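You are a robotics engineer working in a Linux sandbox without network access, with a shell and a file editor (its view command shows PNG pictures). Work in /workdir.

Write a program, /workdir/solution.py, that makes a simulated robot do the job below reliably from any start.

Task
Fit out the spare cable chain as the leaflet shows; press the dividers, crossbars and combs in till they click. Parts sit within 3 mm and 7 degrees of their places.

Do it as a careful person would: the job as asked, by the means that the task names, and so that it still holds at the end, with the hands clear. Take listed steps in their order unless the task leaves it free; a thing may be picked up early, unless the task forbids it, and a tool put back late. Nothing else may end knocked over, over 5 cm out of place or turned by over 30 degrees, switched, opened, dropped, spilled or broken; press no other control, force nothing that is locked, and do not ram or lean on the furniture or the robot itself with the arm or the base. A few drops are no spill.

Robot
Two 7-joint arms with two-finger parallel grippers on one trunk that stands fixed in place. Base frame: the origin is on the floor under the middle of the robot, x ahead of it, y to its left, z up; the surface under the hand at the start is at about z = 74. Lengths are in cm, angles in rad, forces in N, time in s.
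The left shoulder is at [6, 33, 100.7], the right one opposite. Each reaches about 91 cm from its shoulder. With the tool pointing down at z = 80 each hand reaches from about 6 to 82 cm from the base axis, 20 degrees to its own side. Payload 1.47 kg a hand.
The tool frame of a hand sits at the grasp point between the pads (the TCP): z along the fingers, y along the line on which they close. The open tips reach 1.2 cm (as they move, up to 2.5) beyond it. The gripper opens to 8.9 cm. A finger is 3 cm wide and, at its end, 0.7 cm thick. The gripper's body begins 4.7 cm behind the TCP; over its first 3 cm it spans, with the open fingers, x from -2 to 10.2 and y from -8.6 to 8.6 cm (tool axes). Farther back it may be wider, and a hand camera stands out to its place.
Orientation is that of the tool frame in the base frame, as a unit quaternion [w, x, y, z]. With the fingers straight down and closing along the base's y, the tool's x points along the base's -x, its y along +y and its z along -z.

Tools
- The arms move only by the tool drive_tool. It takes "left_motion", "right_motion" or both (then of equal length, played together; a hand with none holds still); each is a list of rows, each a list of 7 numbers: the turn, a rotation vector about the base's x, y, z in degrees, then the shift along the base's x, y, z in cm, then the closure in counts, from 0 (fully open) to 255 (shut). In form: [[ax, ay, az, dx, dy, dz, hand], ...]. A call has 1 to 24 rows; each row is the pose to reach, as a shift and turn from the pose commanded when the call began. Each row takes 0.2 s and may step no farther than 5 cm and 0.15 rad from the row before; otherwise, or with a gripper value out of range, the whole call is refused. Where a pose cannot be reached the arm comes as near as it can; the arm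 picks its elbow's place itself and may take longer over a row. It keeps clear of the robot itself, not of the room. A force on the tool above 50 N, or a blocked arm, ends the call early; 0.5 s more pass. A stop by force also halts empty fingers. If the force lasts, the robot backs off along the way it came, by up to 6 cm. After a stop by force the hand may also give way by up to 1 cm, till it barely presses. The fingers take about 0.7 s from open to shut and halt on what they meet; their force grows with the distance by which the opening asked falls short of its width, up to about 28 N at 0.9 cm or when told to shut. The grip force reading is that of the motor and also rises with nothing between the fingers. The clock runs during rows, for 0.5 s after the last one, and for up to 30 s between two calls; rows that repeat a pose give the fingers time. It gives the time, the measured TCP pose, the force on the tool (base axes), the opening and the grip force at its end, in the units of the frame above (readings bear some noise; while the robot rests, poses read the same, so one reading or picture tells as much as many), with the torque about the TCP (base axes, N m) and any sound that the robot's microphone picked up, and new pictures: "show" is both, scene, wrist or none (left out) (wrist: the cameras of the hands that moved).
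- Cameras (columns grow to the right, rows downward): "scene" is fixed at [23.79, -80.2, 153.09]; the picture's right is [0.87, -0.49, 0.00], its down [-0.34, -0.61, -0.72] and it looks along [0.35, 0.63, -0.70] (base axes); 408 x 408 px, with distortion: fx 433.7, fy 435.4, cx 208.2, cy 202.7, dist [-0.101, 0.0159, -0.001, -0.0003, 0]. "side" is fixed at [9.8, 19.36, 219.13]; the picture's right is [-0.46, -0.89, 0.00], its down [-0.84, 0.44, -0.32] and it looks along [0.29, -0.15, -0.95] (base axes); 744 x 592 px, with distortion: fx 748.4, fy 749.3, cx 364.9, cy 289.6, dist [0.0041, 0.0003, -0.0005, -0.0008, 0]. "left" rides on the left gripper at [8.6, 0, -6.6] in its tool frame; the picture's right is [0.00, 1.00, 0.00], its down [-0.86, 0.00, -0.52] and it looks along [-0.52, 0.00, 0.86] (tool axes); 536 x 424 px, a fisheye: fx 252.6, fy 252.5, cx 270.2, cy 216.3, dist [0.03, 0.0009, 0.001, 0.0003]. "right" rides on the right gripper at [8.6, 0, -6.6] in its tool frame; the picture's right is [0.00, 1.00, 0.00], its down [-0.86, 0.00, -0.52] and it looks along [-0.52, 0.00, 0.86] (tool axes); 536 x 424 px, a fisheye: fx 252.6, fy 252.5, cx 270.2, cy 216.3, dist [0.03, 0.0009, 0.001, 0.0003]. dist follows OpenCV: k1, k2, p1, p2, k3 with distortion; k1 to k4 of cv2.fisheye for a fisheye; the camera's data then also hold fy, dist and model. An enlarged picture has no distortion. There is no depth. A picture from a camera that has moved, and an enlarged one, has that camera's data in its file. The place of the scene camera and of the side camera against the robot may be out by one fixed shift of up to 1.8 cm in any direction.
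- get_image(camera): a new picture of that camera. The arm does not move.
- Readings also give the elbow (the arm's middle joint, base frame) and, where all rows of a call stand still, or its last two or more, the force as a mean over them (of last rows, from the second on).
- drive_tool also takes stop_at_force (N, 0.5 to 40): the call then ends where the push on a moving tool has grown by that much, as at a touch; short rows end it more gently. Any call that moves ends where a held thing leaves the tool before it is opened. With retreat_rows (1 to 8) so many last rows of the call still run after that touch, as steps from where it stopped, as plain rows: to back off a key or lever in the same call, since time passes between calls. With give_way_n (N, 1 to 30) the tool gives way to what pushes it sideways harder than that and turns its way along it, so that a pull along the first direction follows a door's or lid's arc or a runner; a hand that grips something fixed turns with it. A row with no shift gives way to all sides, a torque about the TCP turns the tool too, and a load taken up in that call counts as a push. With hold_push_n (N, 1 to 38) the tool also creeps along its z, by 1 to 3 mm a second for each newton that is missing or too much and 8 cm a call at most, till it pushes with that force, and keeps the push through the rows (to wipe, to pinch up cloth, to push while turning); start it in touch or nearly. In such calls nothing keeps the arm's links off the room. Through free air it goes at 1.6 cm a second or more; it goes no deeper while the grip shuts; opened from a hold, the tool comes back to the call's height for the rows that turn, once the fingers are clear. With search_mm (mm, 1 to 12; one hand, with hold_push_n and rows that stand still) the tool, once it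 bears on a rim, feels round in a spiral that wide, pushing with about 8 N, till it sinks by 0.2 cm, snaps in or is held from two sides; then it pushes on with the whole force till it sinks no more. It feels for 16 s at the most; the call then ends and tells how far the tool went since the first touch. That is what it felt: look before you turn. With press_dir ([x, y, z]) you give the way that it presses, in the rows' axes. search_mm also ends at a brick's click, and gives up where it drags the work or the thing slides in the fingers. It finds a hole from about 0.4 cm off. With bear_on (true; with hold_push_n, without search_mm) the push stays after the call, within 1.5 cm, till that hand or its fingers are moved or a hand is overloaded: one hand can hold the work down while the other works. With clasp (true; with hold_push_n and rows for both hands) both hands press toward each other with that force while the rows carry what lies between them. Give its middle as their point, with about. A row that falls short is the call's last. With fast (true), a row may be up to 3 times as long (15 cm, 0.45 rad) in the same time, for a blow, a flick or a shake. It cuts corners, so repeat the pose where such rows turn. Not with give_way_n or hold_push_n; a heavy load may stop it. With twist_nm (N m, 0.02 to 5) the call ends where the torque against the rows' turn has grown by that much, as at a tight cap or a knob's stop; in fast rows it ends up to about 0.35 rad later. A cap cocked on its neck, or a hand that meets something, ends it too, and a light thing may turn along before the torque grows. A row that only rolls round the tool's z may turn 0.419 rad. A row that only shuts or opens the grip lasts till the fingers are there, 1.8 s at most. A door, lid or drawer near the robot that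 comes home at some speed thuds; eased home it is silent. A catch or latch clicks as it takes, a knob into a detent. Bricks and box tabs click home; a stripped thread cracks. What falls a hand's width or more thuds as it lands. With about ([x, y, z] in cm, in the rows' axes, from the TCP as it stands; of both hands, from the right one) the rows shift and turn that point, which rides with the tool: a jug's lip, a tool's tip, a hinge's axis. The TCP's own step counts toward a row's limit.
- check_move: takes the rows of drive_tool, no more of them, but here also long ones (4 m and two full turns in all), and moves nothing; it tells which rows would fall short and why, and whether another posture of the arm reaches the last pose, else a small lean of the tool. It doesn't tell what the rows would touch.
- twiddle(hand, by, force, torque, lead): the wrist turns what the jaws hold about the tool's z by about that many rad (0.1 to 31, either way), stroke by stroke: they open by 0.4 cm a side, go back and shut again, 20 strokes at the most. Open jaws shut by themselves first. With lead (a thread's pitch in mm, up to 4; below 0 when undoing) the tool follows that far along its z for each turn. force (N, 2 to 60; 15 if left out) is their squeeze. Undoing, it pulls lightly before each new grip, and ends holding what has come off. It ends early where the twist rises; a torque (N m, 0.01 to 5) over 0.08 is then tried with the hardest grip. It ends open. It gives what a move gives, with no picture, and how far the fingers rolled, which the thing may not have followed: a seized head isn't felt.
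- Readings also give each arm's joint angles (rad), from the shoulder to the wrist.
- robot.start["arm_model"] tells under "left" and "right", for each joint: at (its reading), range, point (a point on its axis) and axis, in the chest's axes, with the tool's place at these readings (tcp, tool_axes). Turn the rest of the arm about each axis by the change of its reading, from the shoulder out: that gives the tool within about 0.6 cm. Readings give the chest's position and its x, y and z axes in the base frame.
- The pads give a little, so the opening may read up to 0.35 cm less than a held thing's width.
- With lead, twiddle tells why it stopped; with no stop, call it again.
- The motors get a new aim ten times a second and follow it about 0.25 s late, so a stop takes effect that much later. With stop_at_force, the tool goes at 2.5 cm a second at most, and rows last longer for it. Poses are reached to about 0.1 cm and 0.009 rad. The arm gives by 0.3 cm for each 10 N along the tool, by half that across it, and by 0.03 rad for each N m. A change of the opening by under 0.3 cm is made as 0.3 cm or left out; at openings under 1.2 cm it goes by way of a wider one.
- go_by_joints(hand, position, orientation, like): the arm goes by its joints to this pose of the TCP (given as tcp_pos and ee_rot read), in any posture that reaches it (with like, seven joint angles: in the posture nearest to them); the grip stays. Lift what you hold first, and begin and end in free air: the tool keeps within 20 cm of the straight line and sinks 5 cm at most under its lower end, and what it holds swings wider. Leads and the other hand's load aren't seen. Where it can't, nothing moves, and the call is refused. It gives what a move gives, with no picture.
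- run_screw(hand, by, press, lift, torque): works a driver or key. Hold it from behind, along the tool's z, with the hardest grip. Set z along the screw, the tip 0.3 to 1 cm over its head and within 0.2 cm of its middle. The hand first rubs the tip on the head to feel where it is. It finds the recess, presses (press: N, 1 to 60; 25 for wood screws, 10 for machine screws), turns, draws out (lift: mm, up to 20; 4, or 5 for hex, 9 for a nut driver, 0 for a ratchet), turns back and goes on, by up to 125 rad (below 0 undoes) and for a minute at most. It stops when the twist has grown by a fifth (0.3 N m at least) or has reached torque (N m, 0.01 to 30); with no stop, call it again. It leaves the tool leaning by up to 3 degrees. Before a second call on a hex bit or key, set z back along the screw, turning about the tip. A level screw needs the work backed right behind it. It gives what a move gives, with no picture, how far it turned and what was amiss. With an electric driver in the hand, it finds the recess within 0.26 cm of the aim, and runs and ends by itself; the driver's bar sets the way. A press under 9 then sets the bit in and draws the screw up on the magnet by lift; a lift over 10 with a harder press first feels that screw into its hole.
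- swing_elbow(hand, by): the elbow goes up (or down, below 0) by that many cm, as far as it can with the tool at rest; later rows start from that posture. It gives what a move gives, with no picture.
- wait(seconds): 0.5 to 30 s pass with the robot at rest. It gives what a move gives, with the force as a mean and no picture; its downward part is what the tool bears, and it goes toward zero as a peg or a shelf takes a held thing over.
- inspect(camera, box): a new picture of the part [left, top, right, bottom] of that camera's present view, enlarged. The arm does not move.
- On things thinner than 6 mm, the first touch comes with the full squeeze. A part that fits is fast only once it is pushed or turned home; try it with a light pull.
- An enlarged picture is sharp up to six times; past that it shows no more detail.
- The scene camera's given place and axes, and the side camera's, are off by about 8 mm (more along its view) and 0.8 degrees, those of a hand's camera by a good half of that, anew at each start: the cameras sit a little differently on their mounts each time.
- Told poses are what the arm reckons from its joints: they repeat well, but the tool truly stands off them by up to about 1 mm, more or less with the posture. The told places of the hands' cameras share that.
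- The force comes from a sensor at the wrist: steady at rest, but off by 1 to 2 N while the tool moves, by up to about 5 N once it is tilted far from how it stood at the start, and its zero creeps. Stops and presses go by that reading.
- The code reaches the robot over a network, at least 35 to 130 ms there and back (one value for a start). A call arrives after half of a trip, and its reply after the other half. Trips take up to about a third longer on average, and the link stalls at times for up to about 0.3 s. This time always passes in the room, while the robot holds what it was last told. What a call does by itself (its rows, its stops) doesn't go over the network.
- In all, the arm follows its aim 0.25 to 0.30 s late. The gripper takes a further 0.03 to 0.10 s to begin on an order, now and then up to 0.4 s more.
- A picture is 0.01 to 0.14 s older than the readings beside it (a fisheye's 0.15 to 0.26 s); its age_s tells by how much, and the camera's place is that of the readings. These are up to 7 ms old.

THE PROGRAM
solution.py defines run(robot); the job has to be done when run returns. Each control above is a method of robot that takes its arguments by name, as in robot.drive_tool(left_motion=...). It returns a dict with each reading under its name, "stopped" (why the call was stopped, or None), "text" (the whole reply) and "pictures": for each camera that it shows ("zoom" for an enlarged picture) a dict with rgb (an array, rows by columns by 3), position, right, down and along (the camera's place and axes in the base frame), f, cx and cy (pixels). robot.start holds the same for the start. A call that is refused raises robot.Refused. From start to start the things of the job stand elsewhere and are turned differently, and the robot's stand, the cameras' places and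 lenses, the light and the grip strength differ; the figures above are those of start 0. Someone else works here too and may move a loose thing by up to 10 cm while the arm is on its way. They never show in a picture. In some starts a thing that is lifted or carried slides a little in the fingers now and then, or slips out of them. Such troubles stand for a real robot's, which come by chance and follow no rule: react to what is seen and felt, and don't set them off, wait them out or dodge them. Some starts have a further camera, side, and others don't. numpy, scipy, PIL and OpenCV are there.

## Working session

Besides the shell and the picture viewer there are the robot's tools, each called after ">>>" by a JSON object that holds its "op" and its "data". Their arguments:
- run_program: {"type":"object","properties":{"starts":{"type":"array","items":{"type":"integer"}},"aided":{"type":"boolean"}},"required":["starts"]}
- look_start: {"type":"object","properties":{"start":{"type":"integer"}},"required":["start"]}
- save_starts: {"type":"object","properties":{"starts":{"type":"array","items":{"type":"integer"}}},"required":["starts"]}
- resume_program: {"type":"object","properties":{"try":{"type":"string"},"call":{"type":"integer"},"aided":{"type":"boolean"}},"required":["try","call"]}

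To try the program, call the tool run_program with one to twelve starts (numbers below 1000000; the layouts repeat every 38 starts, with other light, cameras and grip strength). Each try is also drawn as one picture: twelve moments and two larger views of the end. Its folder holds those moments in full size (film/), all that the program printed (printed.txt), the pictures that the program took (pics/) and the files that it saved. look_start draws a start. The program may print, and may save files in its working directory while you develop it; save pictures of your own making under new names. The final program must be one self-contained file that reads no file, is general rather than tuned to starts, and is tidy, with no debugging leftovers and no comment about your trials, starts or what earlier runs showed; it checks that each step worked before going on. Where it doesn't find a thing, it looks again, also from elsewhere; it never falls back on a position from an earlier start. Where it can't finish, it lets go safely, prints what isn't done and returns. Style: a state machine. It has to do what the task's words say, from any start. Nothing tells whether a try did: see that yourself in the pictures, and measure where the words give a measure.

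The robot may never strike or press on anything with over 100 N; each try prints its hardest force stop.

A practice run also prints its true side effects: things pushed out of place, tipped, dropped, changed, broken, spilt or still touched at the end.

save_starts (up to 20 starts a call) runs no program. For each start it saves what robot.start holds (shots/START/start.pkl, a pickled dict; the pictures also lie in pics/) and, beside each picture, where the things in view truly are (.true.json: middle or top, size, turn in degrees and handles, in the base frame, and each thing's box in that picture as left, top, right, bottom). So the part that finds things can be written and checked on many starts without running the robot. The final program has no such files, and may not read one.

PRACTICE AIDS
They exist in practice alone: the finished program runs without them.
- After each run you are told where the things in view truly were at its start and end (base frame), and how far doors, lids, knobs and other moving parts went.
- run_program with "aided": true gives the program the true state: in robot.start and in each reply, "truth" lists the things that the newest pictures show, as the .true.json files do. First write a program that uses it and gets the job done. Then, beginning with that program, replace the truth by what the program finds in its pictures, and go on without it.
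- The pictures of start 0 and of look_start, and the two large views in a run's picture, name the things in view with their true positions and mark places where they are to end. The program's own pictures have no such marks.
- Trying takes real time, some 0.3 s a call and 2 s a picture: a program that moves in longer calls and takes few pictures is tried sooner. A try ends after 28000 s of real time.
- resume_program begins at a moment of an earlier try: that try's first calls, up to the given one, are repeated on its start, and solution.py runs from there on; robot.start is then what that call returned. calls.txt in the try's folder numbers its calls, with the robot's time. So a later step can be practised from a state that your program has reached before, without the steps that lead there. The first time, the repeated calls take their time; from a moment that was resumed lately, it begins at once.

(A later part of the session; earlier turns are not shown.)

```bash
cd /workdir && cat src/g_plan.py
```

```text
# ---------------------------------------------------------------------------
# Planning grasps. A grasp is the pose of the tool in the part's frame.
# ---------------------------------------------------------------------------
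SAFE = 15.0         # over the table the tool may swing about
HOVER = 9.0         # how far before a grasp the hand stops to look


class Pinch:
    """A way to close the jaws on a part: along one of its axes, between low and high, with the
    pads on the patches (boxes that are flat across that axis), in contact over at least that spread."""

    def __init__(self, shape, axis, low, high, patches_, step, cost=0.0, spread=0.25):
        self.shape, self.axis, self.step, self.cost, self.spread = shape, np.eye(3)[axis], step, cost, spread
        self.width, self.middle = high - low, (low + high) / 2
        grids = [np.meshgrid(*[np.linspace(a, b, int((b - a) / 0.16) + 1 + (b > a)) for a, b in zip(p.min(0), p.max(0))])
                 for p in patches_]
        self.contacts = np.vstack([np.stack(grid, -1).reshape(-1, 3) for grid in grids]) + self.middle * self.axis
        skin = shape.skin(0.3)
        self.juts = skin[np.abs(skin[:, axis] - self.middle) > self.width / 2 + 0.02]

    def rate(self, grasps):
        """How deep the pads bite, how widely the contact is spread, and the cost of that."""
        x, _, z = np.moveaxis(apply(inverse(grasps).astype(np.float32), self.contacts), 2, 0)
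        depth = tip_of(self.width) - 0.12 - z
        covered = (np.abs(x) < 1.35) & (depth > 0) & (depth < 3.7)
        count = np.maximum(covered.sum(1), 1)
        bite = (depth * covered).max(1)
        spread = np.sqrt(sum((covered * (v - ((v * covered).sum(1) / count)[:, None]) ** 2).sum(1) for v in (x, z)) / count)
        return bite, spread, self.cost + 0.5 / (spread + 0.01) + 0.4 / (np.minimum(bite, 1.2) + 0.01)

    def see(self, view, hold, colour):
        """The pose of the part between the pads, near hold, from a view that is given in the tool's frame."""
        axis = hold[:3, :3] @ self.axis
        upright = turn(np.cross(axis, Y * np.sign(axis[1])), angle(axis, Y * np.sign(axis[1])))
        hold = pose(upright[:3, :3] @ hold[:3, :3], hold[:3, 3])
        hold = shift(0, -apply(hold, self.middle * self.axis)[1], 0) @ hold
        free = np.r_[self.axis, 1 - self.axis]
        small = view.reduced(min(1.0, 25 / view.scale(hold[:3, 3])))
        tint, fine = small.tint(colour), view.tint(colour)
        reaches = np.geomspace(0.2, 0.03, 5)
        fits = []
        for spread in (0.0, 1.0, 4.0):
            play = 0.004 + free * ([0.1] * 3 + [0.2] * 3)
            guesses = search(self.shape, scatter(hold, spread * free * play, 1500), [small], play, [tint], 80, 3) if spread else [hold]
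            for guess in guesses:
                fit = fit_edges(self.shape, guess, [view], reaches, belief(guess, play + 0.01), 0.01)
                fit.score = (0.75 * fit.score + 0.25 * colour_merit(self.shape, fit.T, view, fine)
                             - 0.05 * min(apart(self.shape, fit.T, hold), 2))
                fits.append(fit)
            if spread and max(fit.score for fit in fits) > 0.6:
                break
        return max(fits, key=lambda fit: fit.score)

    @cached_property
    def grasps(self):
        """All usable grasps of this kind, with their bites, spreads and costs."""
        found = []
        for R in turn(self.axis, np.arange(0, 360, 15.0)) @ frame(np.roll(self.axis, 1), self.axis):
            x, _, z = (self.contacts @ R[:3, :3]).T
            places = []
            for offset in self.step * np.arange(np.ceil((x.min() - 1) / self.step), (x.max() + 1) / self.step):
                top = z[np.abs(x - offset) < 1.35].min(initial=99)
                places += [(offset, self.middle, top + depth - tip_of(self.width))
                           for depth in (0.26, 0.36, 0.5, 0.62, 0.75, 0.9, 1.05, 1.25, 1.6, 1.95, 2.3, 2.7)]
            grasps = R @ pose(pos=places)
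            bite, spread, cost = self.rate(grasps)
            jx, _, jz = np.moveaxis(apply(inverse(grasps), self.juts), 2, 0)
            good = ~((np.abs(jx) < 1.75) & (jz < tip_of(self.width) + 0.15)).any(1) & (bite > 0.12) & (spread > self.spread)
            good &= apply(inverse(grasps), self.shape.corners)[..., 2].min(1) > -4.2
            found += [(grasps[good] @ flip, bite[good], spread[good], cost[good]) for flip in (np.eye(4), HALF_TURN)]
        return [np.concatenate(column) for column in zip(*found)]


def both_ends(make):
    return [make(1), make(-1)]


PINCHES = {
    DIVIDERS: [Pinch(DIVIDER, 0, -1.3, 1.3, [box(0, 0.4, (-1.2, 2.2)), box(0, 1.2, (-1.6, -1.3))], 0.3),
               Pinch(DIVIDER, 1, -0.2, 0.2, [box(2.6, 0, (-1.3, 0.4)),
                                             *both_ends(lambda s: box((s * 0.7, s * 1.3), 0, (0.5, 2.2)))], 0.3),
               Pinch(DIVIDER, 1, -0.6, 0.6, [box(2.6, 0, (-1.6, -1.3))], 0.3, 0.5),
               Pinch(DIVIDER, 2, -2.2, 2.2, both_ends(lambda s: box((s * 0.76, s * 0.9), 0.4, 0)), 0.25, 0.3, 0.7)],
    SHELVES: [Pinch(SHELF, 0, -1.2, 1.2, [box(0, 3.0, 0.4)], 0.4),
              Pinch(SHELF, 2, -0.2, 0.2, [box(2.4, 3.0, 0)], 0.6, 0.5)],
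    CROSSBARS: [Pinch(CROSSBAR, 0, -1.1, 1.1, [box(0, 11.6, (0, 0.7))], 0.7),
                Pinch(CROSSBAR, 2, 0, 0.7, [box(2.2, 8.4, 0)], 1.0, 0.5)],
    COMBS: [Pinch(COMB, 0, -0.6, 0.6, [box(0, 8.8, (-1.3, -0.1)),
                                       *[box(0, (y - 0.1, y + 0.1), (0.1, 1.9)) for y in 1.3 * np.arange(-3, 4)]], 0.45),
            Pinch(COMB, 2, -1.9, 1.9, [box(0.88, 6.0, 0)], 0.35)],
}
SEATS = {
    DIVIDERS: [shift(x, y, 2.75) @ turn(Z, 90) for y in (PITCH, -PITCH) for x in (DIVIDER_X, -DIVIDER_X)],
    SHELVES: [shift(0, y, 3.35) @ turn(Z, 90) for y in (PITCH, -PITCH)],
    CROSSBARS: [shift(0, k * PITCH, 5.1) @ turn(Z, 90) for k in range(-2, 3)],
    COMBS: [shift(0, y, 2.45) @ turn(Z, 90) for y in (COMB_Y, -COMB_Y)],
}
# The pinch by which a part is set in, and the most lean, the most offset and the least bite for that.
SETTING = {DIVIDERS: (1, 32, 0.5, 1.6), SHELVES: (0, 3, 0.12, 0.15), CROSSBARS: (0, 32, 1.6, 0.4), COMBS: (0, 32, 1.1, 1.4)}


def setting_cost(kind, pinch, grasps, bite, cost, slack=1.0):
    """What it costs to set a part in with these grasps; infinite where it won't do."""
    which, lean, offset, least = SETTING[kind]
    tips = grasps[:, :3, 3] + (tip_of(pinch.width) - bite[:, None] / 2) * grasps[:, :3, 2]
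    off = np.linalg.norm(tips[:, :2], axis=1)
    leaning = np.min([angle(grasps[:, :3, 2], -T[2, :3]) for T in kind.shape.alike], axis=0)
    good = (pinch is PINCHES[kind][which]) & (leaning < lean * slack) & (off < offset * slack) & (bite > least / slack)
    return np.where(good, cost + 0.06 * leaning + 0.8 * off, np.inf)


@lru_cache(maxsize=64)
def probes(opening):
    """Points on the gripper in groups, each with the margins (sideways, down) that it needs."""
    fine, coarse, tip = fingers(opening).skin(0.35), fingers(opening).skin(0.6), tip_of(opening)
    corners = fingers(opening).corners
    return [(corners[corners[:, 2] > tip - 0.45], 0.15, 0.02), (PALM.corners, 1.2, 0.6),
            (fine[fine[:, 2] > tip - 2.0], 0.15, 0.02), (coarse[coarse[:, 2] <= tip - 2.0], 0.3, 0.1),
            (PALM.skin(1.6), 1.2, 0.6)]


def fits_in(relief, poses, opening, room=0.0):
    """At which of the poses the gripper keeps clear of the relief, with that much room to spare sideways."""
    free = np.ones(len(poses), bool)
    for points, sideways, down in probes(round(opening, 1)):
        left = np.flatnonzero(free)
        for k in range(0, len(left), 500):
            some = left[k:k + 500]
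            free[some] = relief.clearance(apply(poses[some], points), sideways + room).min(1) > down
    return free


def back(T, length):
    return T @ shift(0, 0, -length)


def raised(T, height):
    return shift(0, 0, height) @ T


def above(arm, T, height):
    """The poses at that height above T, drawn in a little where the arm is stretched."""
    T = np.array(T)
    inward = unit((arm.joints.shoulder - T[..., :3, 3]) * [1, 1, 0])
    T[..., 2, 3] = np.maximum(T[..., 2, 3], height)
    T[..., :3, 3] += inward * np.clip(arm.joints.stretch(T) - arm.joints.SPAN + 3, 0, 5)[..., None]
    return T


def hands_apart(giver, giver_width, taker, taker_width):
    """The least distance between two grippers while one takes over from the other."""
    least = np.inf
    for a, wide_a, b, wide_b in ((giver, giver_width, taker, taker_width), (taker, taker_width, giver, giver_width)):
        for opening, lengths in ((wide_b, (0,)), (wide_b + 1.0, (0, 1.5, 4))):
            points = np.vstack([group[0] for group in probes(round(opening, 1))[2:]])
            for length in lengths:
                local = apply(inverse(a) @ back(b, length), points)
                local = local[np.linalg.norm(local, axis=1) < 20]
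                least = min(least, fingers(round(wide_a, 1)).distance(local).min(), PALM.distance(local).min() - 0.5)
    return least


class Pick:
    def __init__(self, arm, pinch, grasp, opening, q, cost, sequel):
        self.arm, self.pinch, self.grasp, self.opening, self.q = arm, pinch, grasp, opening, q
        self.cost, self.sequel = cost, sequel


class Planner:
    """Plans for one part, in the world as it stands. seats: the places that are open to it."""

    def __init__(self, world, arms, thing, seats):
        self.world, self.arms, self.thing, self.kind, self.seats = world, arms, thing, thing.kind, seats
        self.relief = world.relief(thing)
        self.height = world.table + SAFE

    def other(self, arm):
        return self.arms[self.arms.index(arm) - 1]

    def over(self, arm, T):
        return above(arm, T, self.height)

    @staticmethod
    def cheapest(arm, paths, costs, batch=20, batches=4):
        """Of the paths that the arm can follow, the (index, cost, first joint angles) of the cheapest."""
        stretch = arm.joints.stretch(paths).max(1)
        guess = costs + np.where(stretch < arm.joints.SPAN, 0.1 * np.maximum(stretch - arm.joints.SPAN + 4, 0) ** 2, np.inf)
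        order = np.argsort(guess)[:np.isfinite(guess).sum()]
        first = np.unique(np.round(paths[order, 0, :3, :2].reshape(-1, 6) * 6), True, axis=0)[1]
        order = order[np.sort(first)]
        found = []
        for k in range(0, min(len(order), batch * batches), batch):
            some = order[k:k + batch]
            q, strain = arm.joints.postures(paths[some])
            found += [(j, costs[j] + s, angles) for j, s, angles in zip(some, strain, q) if np.isfinite(s)]
            if found:
                break
        return sorted(found, key=lambda entry: entry[1])

    def settings(self, arm, pinch, grasps, costs):
        """For each grasp the least cost of setting the part in with it, and the seat's pose for that."""
        best, seats = np.full(len(grasps), np.inf), np.zeros((len(grasps), 4, 4))
        usable = np.flatnonzero(np.isfinite(costs))
        for rank, seat in enumerate(self.seats if len(usable) else ()):
            for T in seat @ self.kind.shape.alike:
                tools = self.world.chain @ T @ grasps[usable]
                lifted = raised(tools, 2.0 * (self.kind is SHELVES))
                free = (tools[:, 2, 2] < -0.5) & (arm.joints.stretch(tools) < arm.joints.SPAN)
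                for opening in (pinch.width, pinch.width + 0.6):
                    free[free] = fits_in(self.relief, lifted[free], opening)
                if not free.any():
                    continue
                tools = tools[free]
                _, first, group = np.unique(np.round(tools[:, :3, :2].reshape(-1, 6) * 20), True, True, axis=0)
                paths = np.stack([self.over(arm, tools[first]), tools[first]], 1)
                total = costs[usable[free]] + arm.joints.postures(paths)[1][group.ravel()] + 0.02 * rank
                better = usable[free][total < best[usable[free]]]
                best[better], seats[better] = total[total < best[usable[free]]], T
            if np.isfinite(best).any() and self.kind is DIVIDERS and best.min() < 2:
                break
        return best, seats

    @lru_cache(maxsize=2)
    def takings(self, arm):
        """The pinch, and a choice of grasps with their costs, by which the arm could set the part in."""
        pinch = PINCHES[self.kind][SETTING[self.kind][0]]
        grasps, bite, _, cost = pinch.grasps
        costs, _ = self.settings(arm, pinch, grasps, setting_cost(self.kind, pinch, grasps, bite, cost))
        order = np.argsort(costs)[:np.isfinite(costs).sum()]
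        return pinch, grasps[order], costs[order]

    def passings(self, arm, pinch, grasps):
        """For each grasp the cost of passing the part on to the other arm, as far as a quick test tells,
        for each of the other's takings."""
        theirs, takings, costs = self.takings(self.other(arm))
        corners = fingers(round(pinch.width + 0.5, 1)).corners
        corners = np.vstack([corners[corners[:, 2] > tip_of(pinch.width) - 5], PALM.corners[16:32]])
        table = np.full((len(grasps), min(len(takings), 30)), np.inf)
        chosen = evenly(len(takings), 30) if len(takings) > 60 else np.arange(table.shape[1])
        for column, k in enumerate(chosen):
            open_angle = np.flatnonzero(grasps[:, :3, 2] @ takings[k, :3, 2] < 0.4)
            points = apply(inverse(takings[k]) @ grasps[open_angle], corners).reshape(-1, 3).astype(np.float32)
            distance = fingers(round(theirs.width + 0.5, 1)).distance(points).reshape(-1, len(corners)).min(1)
            table[open_angle, column] = np.where(distance > 0.25, costs[k] + 2 * np.maximum(0.6 - distance, 0), np.inf)
        return table, takings[chosen]

    def meeting(self, arm, grasp, taking):
        """Where the part changes hands: its pose, and the joint angles of giver and taker."""
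        taker = self.other(arm)
        across = unit(grasp[:3, 2] - taking[:3, 2]) * -arm.side
        between = grasp[:3, 2] + taking[:3, 2]
        between = between if np.linalg.norm(between) > 0.2 else -(grasp[:3, 0] + 0.5 * taking[:3, 0])
        own = frame(between - (between @ across) * across, across)
        turns = turn(Y, np.array([180, 160, 140, 120, 200, 100, 70, 40, 0, -40, -80, -120])) @ inverse(own)
        parts = np.concatenate([shift(x, 0, self.height + 3) @ turns for x in (44, 52)])
        giving = np.stack([parts @ grasp, back(parts @ grasp, 7)], 1)
        taken = np.stack([back(parts @ taking, 7), parts @ taking], 1)
        (q_giver, strain_giver), (q_taker, strain_taker) = arm.joints.postures(giving), taker.joints.postures(taken)
        costs = strain_giver + strain_taker
        for tools in (*giving.transpose(1, 0, 2, 3), *taken.transpose(1, 0, 2, 3)):
            costs[~fits_in(self.relief, raised(tools, -2.5), 5.0, 1.0)] = np.inf
        k = costs.argmin()
        return (parts[k], q_giver[k], q_taker[k]) if np.isfinite(costs[k]) else None

    def passing(self, arm, pinch, grasp, least=0.3):
        """How the other arm takes the part over: (cost, its pinch, its grasp, the meeting), or None."""
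        theirs = self.takings(self.other(arm))[0]
        table, takings = self.passings(arm, pinch, grasp[None])
        for k in np.argsort(table[0])[:min(8, np.isfinite(table).sum())]:
            if hands_apart(grasp, pinch.width, takings[k], theirs.width) > least:
                meeting = self.meeting(arm, grasp, takings[k])
                if meeting:
                    return table[0, k], theirs, takings[k], meeting
        return None

    def free_grasps(self, arm, pinch):
        """The grasps that the arm may get at where the part lies, with their openings and costs."""
        grasps, bite, _, cost = pinch.grasps
        tools = self.thing.T @ grasps
        chosen = np.flatnonzero((tools[:, 2, 2] < -0.3) & (arm.joints.stretch(tools) < arm.joints.SPAN))
        for length, opening in ((0, pinch.width + 0.5), (0, pinch.width), (1.5, pinch.width + 0.5), (4, pinch.width + 0.5)):
            chosen = chosen[fits_in(self.relief, back(tools[chosen], length), opening)]
        tools = tools[chosen]
        easy = fits_in(self.relief, tools, pinch.width + 0.8, 0.15)
        roomy = easy & fits_in(self.relief, tools, pinch.width + 1.3, 0.45)
        extra = 0.02 * angle(tools[:, :3, 2], -Z) + 1.0 * ~easy + 0.6 * ~roomy
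        return grasps[chosen], bite[chosen], cost[chosen], extra, pinch.width + 0.5 + 0.3 * easy + 0.5 * roomy

    def picks(self, arm, pinch):
        """The arm's best pick with that pinch for each sequel: set in, pass on, lay aside."""
        grasps, bite, firmness, extra, openings = self.free_grasps(arm, pinch)
        if not len(grasps):
            return
        tools = self.thing.T @ grasps
        paths = np.stack([self.over(arm, back(tools, HOVER)), back(tools, HOVER), tools,
                          self.over(arm, raised(tools, 7))], 1)
        sequels = {"set": lambda: self.settings(arm, pinch, grasps,
                                                setting_cost(self.kind, pinch, grasps, bite, 0 * firmness))[0],
                   "pass": lambda: 1.5 + self.passings(arm, pinch, grasps)[0].min(1, initial=np.inf),
                   "lay": lambda: 7.0 + 0.3 * np.linalg.norm(tools[:, :3, 3] - self.thing.place, axis=1)}
        for sequel, further in sequels.items():
            if sequel != "lay" and not self.seats:
                continue
            for k, cost, q in self.cheapest(arm, paths, firmness + extra + further())[:6]:
                if sequel != "pass" or self.passing(arm, pinch, grasps[k], 0.4):
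                    yield Pick(arm, pinch, grasps[k], openings[k], q, cost, sequel)
                    if sequel == "set" and cost < 4:
                        return
                    break

    def pick(self):
        found = [pick for arm in self.arms for pinch in PINCHES[self.kind] for pick in self.picks(arm, pinch)]
        return min(found, key=lambda pick: pick.cost, default=None)

    def laying(self, arm, grasp):
        """Where the arm lays the part aside: the part's pose there and the joint angles above it, or None."""
        shape, table = self.kind.shape, self.world.table
        spots = np.array([[x, y, table] for x in np.arange(34, 72, 2.0) for y in np.arange(-44, 45, 2.0)])
        ring = turn(Z, np.arange(0, 360, 10.0))[:, :3, 0]
        crowding = sum((self.relief.clearance(spots[:, None] + ring * r, 0.75) < -0.2).any(1) * weight
                       for r, weight in ((0, 99), (1.4, 99), (2.8, 99), (shape.radius - 1, 99), (shape.radius + 0.4, 99),
                                         (shape.radius + 1.8, 5), (shape.radius + 3.2, 2), (shape.radius + 4.6, 1)))
        costs = crowding + 0.06 * np.linalg.norm((spots - [40, 0, table]) * [1, 1.3, 0], axis=1)
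        for rests in (self.kind.rests, [self.thing.T * np.pad(np.ones((3, 3)), (0, 1)) + np.diag([0, 0, 0, 1])]):
            turns = turn(Z, np.arange(0, 360, 30.0))[:, None, None] @ np.array(rests)[:, None] @ shape.alike
            odds = np.broadcast_to(np.arange(len(rests))[:, None] * 3.0, turns.shape[:3]).ravel()
            turns = turns.reshape(-1, 4, 4)
            for k in np.argsort(costs)[:min(12, (costs < 99).sum()):3]:
                parts = self.relief.settled(shape, shift(spots[k]) @ turns)
                drop = np.full(len(parts), np.inf)
                for height in (1.2, 0.8, 0.5, 0.25, 0.1, 0.03):
                    drop[fits_in(self.relief, raised(parts, height) @ grasp, arm.pinch.width)
                         & fits_in(self.relief, raised(parts, height) @ grasp, arm.pinch.width + 1.0)] = height
                parts[:, 2, 3] += np.minimum(drop, 2)
                tools = parts @ grasp
                paths = np.stack([self.over(arm, tools), tools, back(tools, 4)], 1)
                for j, _, q in self.cheapest(arm, paths, odds + 5 * drop + 0.02 * angle(tools[:, :3, 2], -Z))[:1]:
                    return parts[j], q
        return None

    def lookout(self, arm, point, points, distance=26.0):
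        """Two poses side by side from which the arm's camera sees the points well, with the joint angles
        and the cost; or None."""
        sights = np.concatenate([[np.eye(4)]] + [turn(Z, np.arange(0, 360, 45.0)) @ turn(Y, lean) for lean in (18, 35, 50)])
        bodies = self.world.bodies(self.thing, point, 12)
        hidden = [np.any([shape.hides(apply(inverse(T), point + distance * sight[:3, 2]), apply(inverse(T), points), 0.3)
                          for shape, T in bodies] + [np.zeros(len(points), bool)], axis=0).mean() for sight in sights]
        cameras = (shift(point) @ sights @ shift(0, 0, distance))[:, None] @ turn(Z, np.arange(0, 360, 45.0)) @ DOWN
        tools = (cameras @ turn(X, -17) @ inverse(arm.mount)).reshape(-1, 4, 4)
        paths = np.stack([tools @ shift(0, s, 0) for s in (-4.5, 4.5)], 1)
        paths[..., 2, 3] += np.maximum(self.height - 1 - paths[..., 2, 3].min(1, keepdims=True), 0)
        costs = np.repeat(8 * np.array(hidden) + 0.03 * angle(sights[:, :3, 2], Z), 8) + 0.01 * angle(tools[:, :3, 2], -Z)
        for side in paths.transpose(1, 0, 2, 3):
            costs[~fits_in(self.relief, raised(side, -2), OPEN, 1.0)] = np.inf
        for k, cost, q in self.cheapest(arm, paths, costs)[:1]:
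            return paths[k], q, cost
        return None

    def draggings(self, arm):
        """Poses in which the arm's shut finger tips bear on top of the part, with their costs."""
        shape, T = self.kind.shape, self.thing.T
        own = Relief([(shape, T)], self.world.table - 5)
        skin = apply(T, shape.skin(0.7))
        spots = skin[(own.clearance(skin) > -0.1) & (np.linalg.norm(skin - apply(T, shape.middle), axis=1) < 0.6 * shape.radius)]
        spots = spots[evenly(len(spots), 12)]
        outward = unit((self.thing.place - arm.joints.shoulder) * [1, 1, 0])
        leans = np.concatenate([turn(np.cross(outward, Z), np.array([0, 15, 30, 45, 60]))]
                               + [turn(np.cross(way, Z), [15]) for way in turn(Z, [90, 180, 270])[:, :3, :3] @ outward])
        turns = (leans[:, None] @ turn(Z, np.arange(0, 360, 22.5)) @ DOWN).reshape(-1, 4, 4)
        tools = (pose(pos=spots)[:, None] @ turns @ shift(0, 0, -tip_of(0))).reshape(-1, 4, 4)
        tips = apply(tools, probes(0)[2][0])
        over = own.clearance(tips)
        tools[:, 2, 3] -= over.min(1)
        touching = over < over.min(1, keepdims=True) + 0.08
        centre = (tips * touching[..., None]).sum(1) / touching.sum(1)[:, None]
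        costs = (np.linalg.norm((centre - apply(T, shape.middle))[:, :2], axis=1) + 0.02 * angle(tools[:, :3, 2], -Z)
                 + 2 / touching.sum(1))
        good = (arm.joints.stretch(tools) < arm.joints.SPAN) & (over.min(1) < 2)
        good[good] = fits_in(self.relief, raised(tools[good], -0.1), 0)
        return tools[good], costs[good]

    def drag(self):
        """A way to slide the part, under a finger tip, to where it can be picked up: (arm, tool pose,
        shift, joint angles), or None."""
        shape, start = self.kind.shape, self.thing.T
        points = apply(start, shape.skin(0.4))
        sunk = np.minimum(self.relief.clearance(points, 0.15), 0)
        ends = []
        for way in turn(Z, np.arange(0, 360, 22.5))[:, :3, 0]:
            for length in np.arange(0.5, 24.1, 0.5):
                moved = points + length * way
                inside = (moved[:, :2] > AREA[0] + 6).all() and (moved[:, :2] < AREA[1] - 9).all()
                if not inside or np.percentile(self.relief.clearance(moved) - sunk, 1) < -0.2:
                    break
                if length in (1, 2, 3, 4.5, 6, 9, 12, 16, 20, 24):
                    ends.append(length * way)
        rated = []
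        for way in sorted(ends, key=np.linalg.norm):
            if rated and 0.15 * np.linalg.norm(way) + 2 > min(rated, key=lambda r: r[0])[0]:
                break
            self.thing.T = self.relief.settled(shape, (shift(way) @ start)[None])[0]
            self.thing.T[2, 3] = min(self.thing.T[2, 3], start[2, 3])
            ease = min((firmness + extra + 0.3 * np.maximum(arm.joints.stretch(self.thing.T @ grasps) - 58, 0)).min(initial=30)
                       for arm in self.arms for pinch in PINCHES[self.kind]
                       for grasps, _, firmness, extra, _ in [self.free_grasps(arm, pinch)])
            openness = self.relief.clearance(apply(self.thing.T, shape.skin(1.0)), 3.0).clip(None, 0).mean()
            rated.append((ease + 0.15 * np.linalg.norm(way) * (1 if ease < 30 else -0.5) - openness, way))
        self.thing.T = start
        options = [(arm, *self.draggings(arm)) for arm in self.arms]
        for _, way in sorted(rated, key=lambda r: r[0])[:15]:
            found = []
            for arm, tools, costs in options:
                free = np.ones(len(tools), bool)
                for share in np.linspace(0, 1, int(np.linalg.norm(way)) + 2)[1:]:
                    free[free] = fits_in(self.relief, shift(share * way) @ tools[free], 0)
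                tools, ends = tools[free], shift(way) @ tools[free]
                paths = np.stack([self.over(arm, back(tools, HOVER)), back(tools, HOVER), tools, ends, back(ends, 5)], 1)
                found += [(cost, arm, tools[k], q) for k, cost, q in self.cheapest(arm, paths, costs[free])[:1]]
            if found:
                _, arm, tool, q = min(found, key=lambda f: f[0])
                return arm, tool, way, q
        return None
```

```bash
cd /workdir && cat src/h_job.py
```

```text
# ---------------------------------------------------------------------------
# The job, as a state machine: each state is a method that returns the next one.
# ---------------------------------------------------------------------------
ORDER = (DIVIDERS, SHELVES, CROSSBARS, COMBS)
ENTRY = {DIVIDERS: 0.65, SHELVES: 1.8, CROSSBARS: 0.7, COMBS: 0.65}     # height over its seat at which a part enters
# Places (x, y to the arm's own side) and forward leans of the camera for a survey, and shifts for further ones.
SPOTS = np.array([(60, 42, 12), (76, 42, 22), (76, 14, 22), (60, 14, 12), (43, 14, 9), (43, 42, 9)], float)
SPOT_SHIFTS = np.array([(0, 0, 0), (-6, -13, 0), (-3, 9, 8)], float)
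PRESSES = (8, 14, 19, 24, 28, 32, 36)   # N
PATIENCE = 14       # setbacks in a row before the job is given up


class Job:
    def __init__(self, robot):
        self.link = Link(robot)
        self.arms = [Arm(self.link, hand) for hand in HANDS]
        self.world = World()
        self.state = self.calibrate
        self.thing = self.arm = self.plan = self.seat = None
        self.views = []
        self.surveys = self.fresh_surveys = self.setbacks = self.clicks = 0

    def run(self):
        while self.state:
            try:
                self.state = self.state()
            except Setback as setback:
                print(f"{self.state.__name__}: {setback}")
                self.setbacks += 1
                if self.thing:
                    self.thing.setbacks += 1
                self.state = self.recover if self.setbacks < PATIENCE + 3 else None
        for kind in ORDER:
            if self.open_seats(kind):
                print(f"Not done: {len(self.open_seats(kind))} x {kind.name}")

    # -- what is to be done ---------------------------------------------------
    def open_seats(self, kind):
        taken = [thing.seat for thing in self.world.of(kind) if thing.seat is not None]
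        return [seat for seat in SEATS[kind] if all(gap(seat, other)[0] > 1 for other in taken)]

    def due(self):
        """The kind of part whose turn it is."""
        return next((kind for kind in ORDER if self.open_seats(kind)), None)

    def planner(self, thing=None):
        thing = thing or self.thing
        ready = thing.kind is self.due() and not set(self.world.strays()) - {thing}
        return Planner(self.world, self.arms, thing, self.open_seats(thing.kind) if ready else [])

    # -- getting about --------------------------------------------------------
    def other(self, arm):
        return self.arms[self.arms.index(arm) - 1]

    def rise(self, arm):
        if arm.aim[2, 3] < self.world.table + SAFE - 1.5:
            arm.glide(above(arm, arm.aim, self.world.table + SAFE))

    def swing(self, arm, goal, q, detours=2):
        """Go to the goal by the joints; by way of a higher pose if something is in the way."""
        poses = arm.joints.forward(np.linspace(arm.q, q, 24))[0]
        relief = self.world.relief(arm.load)
        clear = fits_in(relief, raised(poses[2:-2], -1.5), arm.opening, 1.0).all()
        if arm.load:
            clear &= relief.clearance(apply(poses @ arm.hold, arm.load.shape.skin(1.0)), 1.2)[2:-2].min() > 1.5
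        try:
            if clear:
                return arm.swing(goal, q)
        except Refusal:
            pass
        halfway = (arm.q + q) / 2
        stop = blend(arm.T, goal, 0.5)
        stop = above(arm, pose(arm.joints.forward(halfway)[0][0, :3, :3], stop[:3, 3]), stop[2, 3] + 7)
        halfway, there = arm.joints.solve(stop[None], halfway[None], 30)
        if not detours or not there[0]:
            raise Setback(f"the {arm.hand} arm finds no free way")
        self.swing(arm, stop, halfway[0], detours - 1)
        self.swing(arm, goal, q, detours - 1)

    def travel(self, arm, goal, q=None, alone=True):
        """Take the arm to a pose at a safe height, with the other one out of its way."""
        if alone:
            self.park(self.other(arm))
        self.rise(arm)
        if q is None:
            (q,), (strain,) = arm.joints.postures(goal[None, None])
            if not np.isfinite(strain):
                raise Setback(f"the {arm.hand} arm cannot reach its goal")
        self.swing(arm, goal, q)

    def park(self, arm):
        if gap(arm.aim, arm.home)[0] > 1:
            self.travel(arm, arm.home, alone=False)

    def visit(self, arm, spot):
        x, y, lean = spot
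        turned = HALF_TURN @ turn(Y, lean) @ DOWN
        self.travel(arm, shift(np.array([x, y * arm.side, TABLE + 39]) - apply(turned, MOUNT[:3, 3])) @ turned)

    # -- states: looking ------------------------------------------------------
    def calibrate(self):
        for arm in self.arms[::-1]:
            for spot in SPOTS[[5, 0, 4, 1]]:
                if arm.mount is MOUNT:
                    self.visit(arm, spot)
                    arm.calibrate()
        return self.survey

    def survey(self):
        views = []
        for arm in self.arms:
            own = []
            for spot in SPOTS + SPOT_SHIFTS[self.surveys % len(SPOT_SHIFTS)]:
                self.visit(arm, spot)
                own += [arm.picture(box_) for box_ in ((85, 15, 315, 245), (225, 15, 455, 245))]
            arm.white = table_colour([view.rgb for view in own])
            views += [View(view.rgb, view.f, view.centre, view.T, view.blockers, arm.white) for view in own]
        self.surveys += 1
        self.fresh_surveys += 1
        self.world.update(views)
        return self.choose

    def choose(self):
        """Settle on the next part: one that lies in the chain, else the handiest of those that are due."""
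        world, kind = self.world, self.due()
        self.thing = None
        if kind is None:
            return self.review
        if self.setbacks >= PATIENCE:
            return self.finish
        wanted = world.strays() or [thing for thing in world.of(kind) if thing.seat is None]
        if world.missing() and self.fresh_surveys < (2 if wanted else 4):
            return self.survey
        if not wanted:
            return self.finish
        self.thing = min(wanted, key=lambda thing: 2 * thing.setbacks + 6 * bool(world.burdens(thing))
                         + world.crowding(thing) - thing.place[2])
        self.thing = next(iter(world.burdens(self.thing)), self.thing)
        return self.locate

    def locate(self):
        """Look at the part from two sides, close by."""
        thing, planner = self.thing, self.planner()
        points = apply(thing.T, thing.shape.skin(thing.shape.radius / 3))
        lookouts = [(arm, found) for arm in self.arms for found in [planner.lookout(arm, thing.place, points)] if found]
        if not lookouts:
            raise Setback(f"no view of the {thing.kind.name}")
        arm, (poses, q, _) = min(lookouts, key=lambda entry: entry[1][2] - 0.01 * entry[0].side * thing.place[1])
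        self.arm = arm
        self.travel(arm, poses[0], q)
        for radius, path in ((thing.shape.radius + 5, poses), (thing.shape.radius + 13, poses[::-1])):
            self.views = []
            for T in path:
                arm.glide(T)
                self.views.append(arm.zoom(thing.place, radius))
            if self.world.relocate(thing, self.views):
                return self.decide
        self.world.things.remove(thing)
        self.world.update(self.views)
        self.fresh_surveys = 1
        raise Setback(f"the {thing.kind.name} is not where it was")

    def decide(self):
        planner = self.planner()
        self.plan = planner.pick()
        if self.plan is None or self.plan.cost > 11.5:
            drag = planner.drag()
            if drag:
                self.plan = drag
                return self.drag
        if self.plan is None:
            raise Setback(f"no way to get at the {self.thing.kind.name}")
        return self.pick

    def approach(self, arm, tool, q, opening):
        """Stop short of a tool pose at the part, and look whether it is still as it was. Gives the
        pose, corrected by what the arm's own camera sees."""
        thing, self.arm = self.thing, arm
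        self.travel(arm, above(arm, back(tool, HOVER), self.world.table + SAFE), q)
        arm.jaws(opening)
        arm.glide(back(tool, HOVER))
        view = arm.zoom(thing.place, thing.shape.radius + 2.5)
        fit = self.world.verify(thing, thing.T, view, [0.03] * 3 + [0.1] * 3)
        if fit is None:
            return tool
        if fit.score < 0.45 or apart(thing.shape, fit.T, thing.T) > 0.5:
            raise Setback(f"the {thing.kind.name} does not lie as it did")
        return fit.T @ inverse(thing.T) @ tool

    # -- states: getting hold of a part ---------------------------------------
    def pick(self):
        thing, plan = self.thing, self.plan
        arm = plan.arm
        tool = self.approach(arm, thing.T @ plan.grasp, plan.q, plan.opening)
        arm.glide(back(tool, 3.0))
        if arm.move(tool, 0.3, stop_at_force=5) and gap(arm.T, tool)[0] > 0.25:
            raise Setback(f"the fingers met something on their way to the {thing.kind.name}")
        arm.grip(thing, plan.pinch, inverse(arm.T) @ tool @ inverse(plan.grasp))
        if arm.move(raised(arm.aim, 4), 0.5, stop_at_force=12):
            raise Setback(f"the {thing.kind.name} is caught or has slipped")
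        self.rise(arm)
        return self.measure

    def drag(self):
        """Slide the part to an open place under a finger tip."""
        arm, tool, way, q = self.plan
        tool = self.approach(arm, tool, q, 0)
        arm.glide(back(tool, 1.5))
        arm.glide(raised(tool, 0.6))
        if not arm.move(raised(tool, -0.4), 0.1, stop_at_force=4):
            raise Setback(f"the finger tip missed the {self.thing.kind.name}")
        arm.move(shift(way) @ arm.aim, 0.5, hold_push_n=5, press_dir=[0, 0, -1])
        self.thing.T = shift((arm.T - tool)[:2, 3], 0) @ self.thing.T
        arm.aim = arm.T
        arm.glide(raised(arm.aim, 2))
        self.setbacks += 0.5
        return self.locate

    def measure(self):
        """See how the part sits in the hand, and choose what to do with it."""
        arm, planner = self.arm, self.planner()
        arm.measure()
        grasp = inverse(arm.hold)
        bite, _, cost = arm.pinch.rate(grasp[None])
        costs, seats = planner.settings(arm, arm.pinch, grasp[None],
                                        setting_cost(self.thing.kind, arm.pinch, grasp[None], bite, cost, 1.5))
        if np.isfinite(costs[0]):
            self.seat = seats[0]
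            return self.carry
        self.plan = planner.passing(arm, arm.pinch, grasp) if planner.seats else None
        return self.hand_over if self.plan else self.lay

    def hand_over(self):
        _, pinch, taking, (part, q_giver, q_taker) = self.plan
        thing, giver, taker = self.thing, self.arm, self.other(self.arm)
        giving = part @ inverse(giver.hold)
        self.travel(giver, giving, q_giver)
        giver.measure()
        part = giver.T @ giver.hold
        taker.jaws(pinch.width + 1.0)
        self.travel(taker, shift(0, 8 * taker.side, 0) @ back(part @ taking, 7), q_taker, alone=False)
        taker.glide(back(part @ taking, 5))
        view = taker.zoom(part[:3, 3], thing.shape.radius + 1.5).reduced(1, gripper(giver.T, giver.opening))
        fit = fit_edges(thing.shape, part, [view], (0.3, 0.2, 0.12, 0.08, 0.05), belief(part, [0.03] * 3 + [0.12] * 3))
        if fit.score > 0.45:
            part = fit.T
        taker.glide(back(part @ taking, 3))
        if taker.move(part @ taking, 0.3, stop_at_force=5):
            taker.glide(back(taker.aim, 6))
            raise Setback("the hands met")
        try:
            taker.grip(thing, pinch, inverse(taking))
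        except Setback:
            taker.glide(back(taker.aim, 6))
            raise
        self.arm = taker
        giver.release(1.0)
        giver.glide(back(giver.aim, 6))
        giver.glide(shift(0, 8 * giver.side, 0) @ giver.aim)
        self.park(giver)
        return self.measure

    def lay(self):
        """Lay the part down at an open place that both arms reach."""
        arm, thing = self.arm, self.thing
        found = self.planner().laying(arm, inverse(arm.hold))
        if not found:
            raise Setback(f"no place to lay the {thing.kind.name} down")
        part, q = found
        tool = part @ inverse(arm.hold)
        self.travel(arm, above(arm, tool, self.world.table + SAFE), q)
        arm.glide(raised(tool, 1.2))
        arm.move(raised(tool, -0.1), 0.15, stop_at_force=4)
        thing.T = self.world.relief(thing).settled(thing.shape, (arm.T @ arm.hold)[None])[0]
        arm.release(1.0)
        arm.glide(back(arm.aim, 4))
        self.setbacks += 0.5
        return self.locate if thing.kind is self.due() else self.choose

    # -- states: putting it in ------------------------------------------------
    def seated(self):
        """The tool's pose with the held part at its seat."""
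        return self.world.chain @ self.seat @ inverse(self.arm.hold)

    def carry(self):
        arm = self.arm
        tool = self.seated()
        over = above(arm, tool, self.world.table + SAFE)
        self.travel(arm, over, arm.joints.postures(np.array([[over, tool]]))[0][0])
        return self.align

    def align(self):
        """Over the seat, see the chain and the part with the same camera."""
        arm, world = self.arm, self.world
        for height in (7.0, 2.5):
            arm.glide(raised(self.seated(), ENTRY[self.thing.kind] + height))
            place = (world.chain @ self.seat)[:3, 3]
            world.refit_chain([arm.zoom(place, 9)], place, self.thing)
            if height > 5:
                arm.measure()
        return self.insert

    def proud(self):
        """How high the held part is over its seat."""
        return (self.arm.T @ self.arm.hold - self.world.chain @ self.seat)[2, 3]

    def clicked(self):
        return self.link.clicks > self.clicks

    def insert(self):
        """Lower the part into its place, and feel for that if it comes down on the rim."""
        arm, goal = self.arm, self.seated()
        arm.glide(raised(goal, ENTRY[self.thing.kind] + 0.4))
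        self.clicks = self.link.clicks
        arm.move(raised(goal, -0.2), 0.12, stop_at_force=5)
        if self.proud() > 0.35:
            arm.move(arm.aim, hold_push_n=8, search_mm=5, press_dir=[0, 0, -1])
        if self.proud() > 0.35 and not self.clicked():
            raise Setback(f"the {self.thing.kind.name} does not go in")
        return self.let_go if self.thing.kind is SHELVES else self.press

    def force_home(self):
        """Press straight down, harder and harder, till there is a click or the tool slips."""
        arm, start = self.arm, self.arm.T
        for force in PRESSES:
            if self.clicked() or gap(start, arm.T)[0] > 0.6:
                break
            arm.bear(force)
        arm.bear(0)
        arm.aim = arm.T

    def press(self):
        self.force_home()
        return self.let_go

    def let_go(self):
        arm = self.arm
        self.thing.T = self.world.chain @ self.seat
        arm.release(0.6)
        arm.glide(back(arm.aim, 2.5), 1.0)
        return self.check

    def check(self):
        """See that the part sits in its place, and that it has clicked."""
        arm, thing = self.arm, self.thing
        arm.glide(raised(arm.aim, 5))
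        fit = self.world.verify(thing, thing.T, arm.zoom(thing.place, thing.shape.radius + 1.5), [0.05] * 3 + [0.15] * 3)
        if fit and (fit.score < 0.4 or apart(thing.shape, fit.T, thing.T) > 0.45) and not self.clicked():
            raise Setback(f"the {thing.kind.name} is not in its place")
        if thing.kind is not SHELVES and not self.clicked():
            return self.push
        thing.seat, self.setbacks = self.seat, 0
        return self.choose

    def push(self):
        """Press a part that stands in its place home with the shut finger tips."""
        arm, thing = self.arm, self.thing
        top = thing.place + Z * thing.shape.corners[:, 2].max()
        tool = back(frame(-Z, arm.aim[:3, 1], top), tip_of(0))
        arm.jaws(0)
        arm.glide(raised(tool, 3))
        arm.glide(raised(tool, 0.8))
        if arm.move(raised(tool, -0.3), 0.12, stop_at_force=5):
            self.force_home()
        arm.glide(raised(arm.aim, 2.5))
        if not self.clicked():
            raise Setback(f"the {thing.kind.name} does not click")
        return self.check

    # -- states: after a setback, and at the end ------------------------------
    def recover(self):
        """Draw back, and go on from whatever is the case."""
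        for arm in self.arms:
            arm.aim = arm.T
            if arm.load and not arm.holds(arm.pinch) and arm.opening < 0.15:
                self.world.things.remove(arm.load)
                arm.load = self.thing = None
                self.fresh_surveys = 1
            if arm.aim[2, 3] < self.world.table + SAFE - 1.5:
                arm.glide(raised(arm.aim, 2) if arm.load else back(arm.aim, 3), 1.0)
                self.rise(arm)
        if self.arm and self.arm.load:
            return self.measure if self.thing.setbacks % 3 else self.lay
        return self.locate if self.thing in self.world.things and self.thing.setbacks % 2 else self.choose

    def review(self):
        return self.finish

    def finish(self):
        for arm in self.arms:
            self.park(arm)
        return None


def run(robot):
    Job(robot).run()
```

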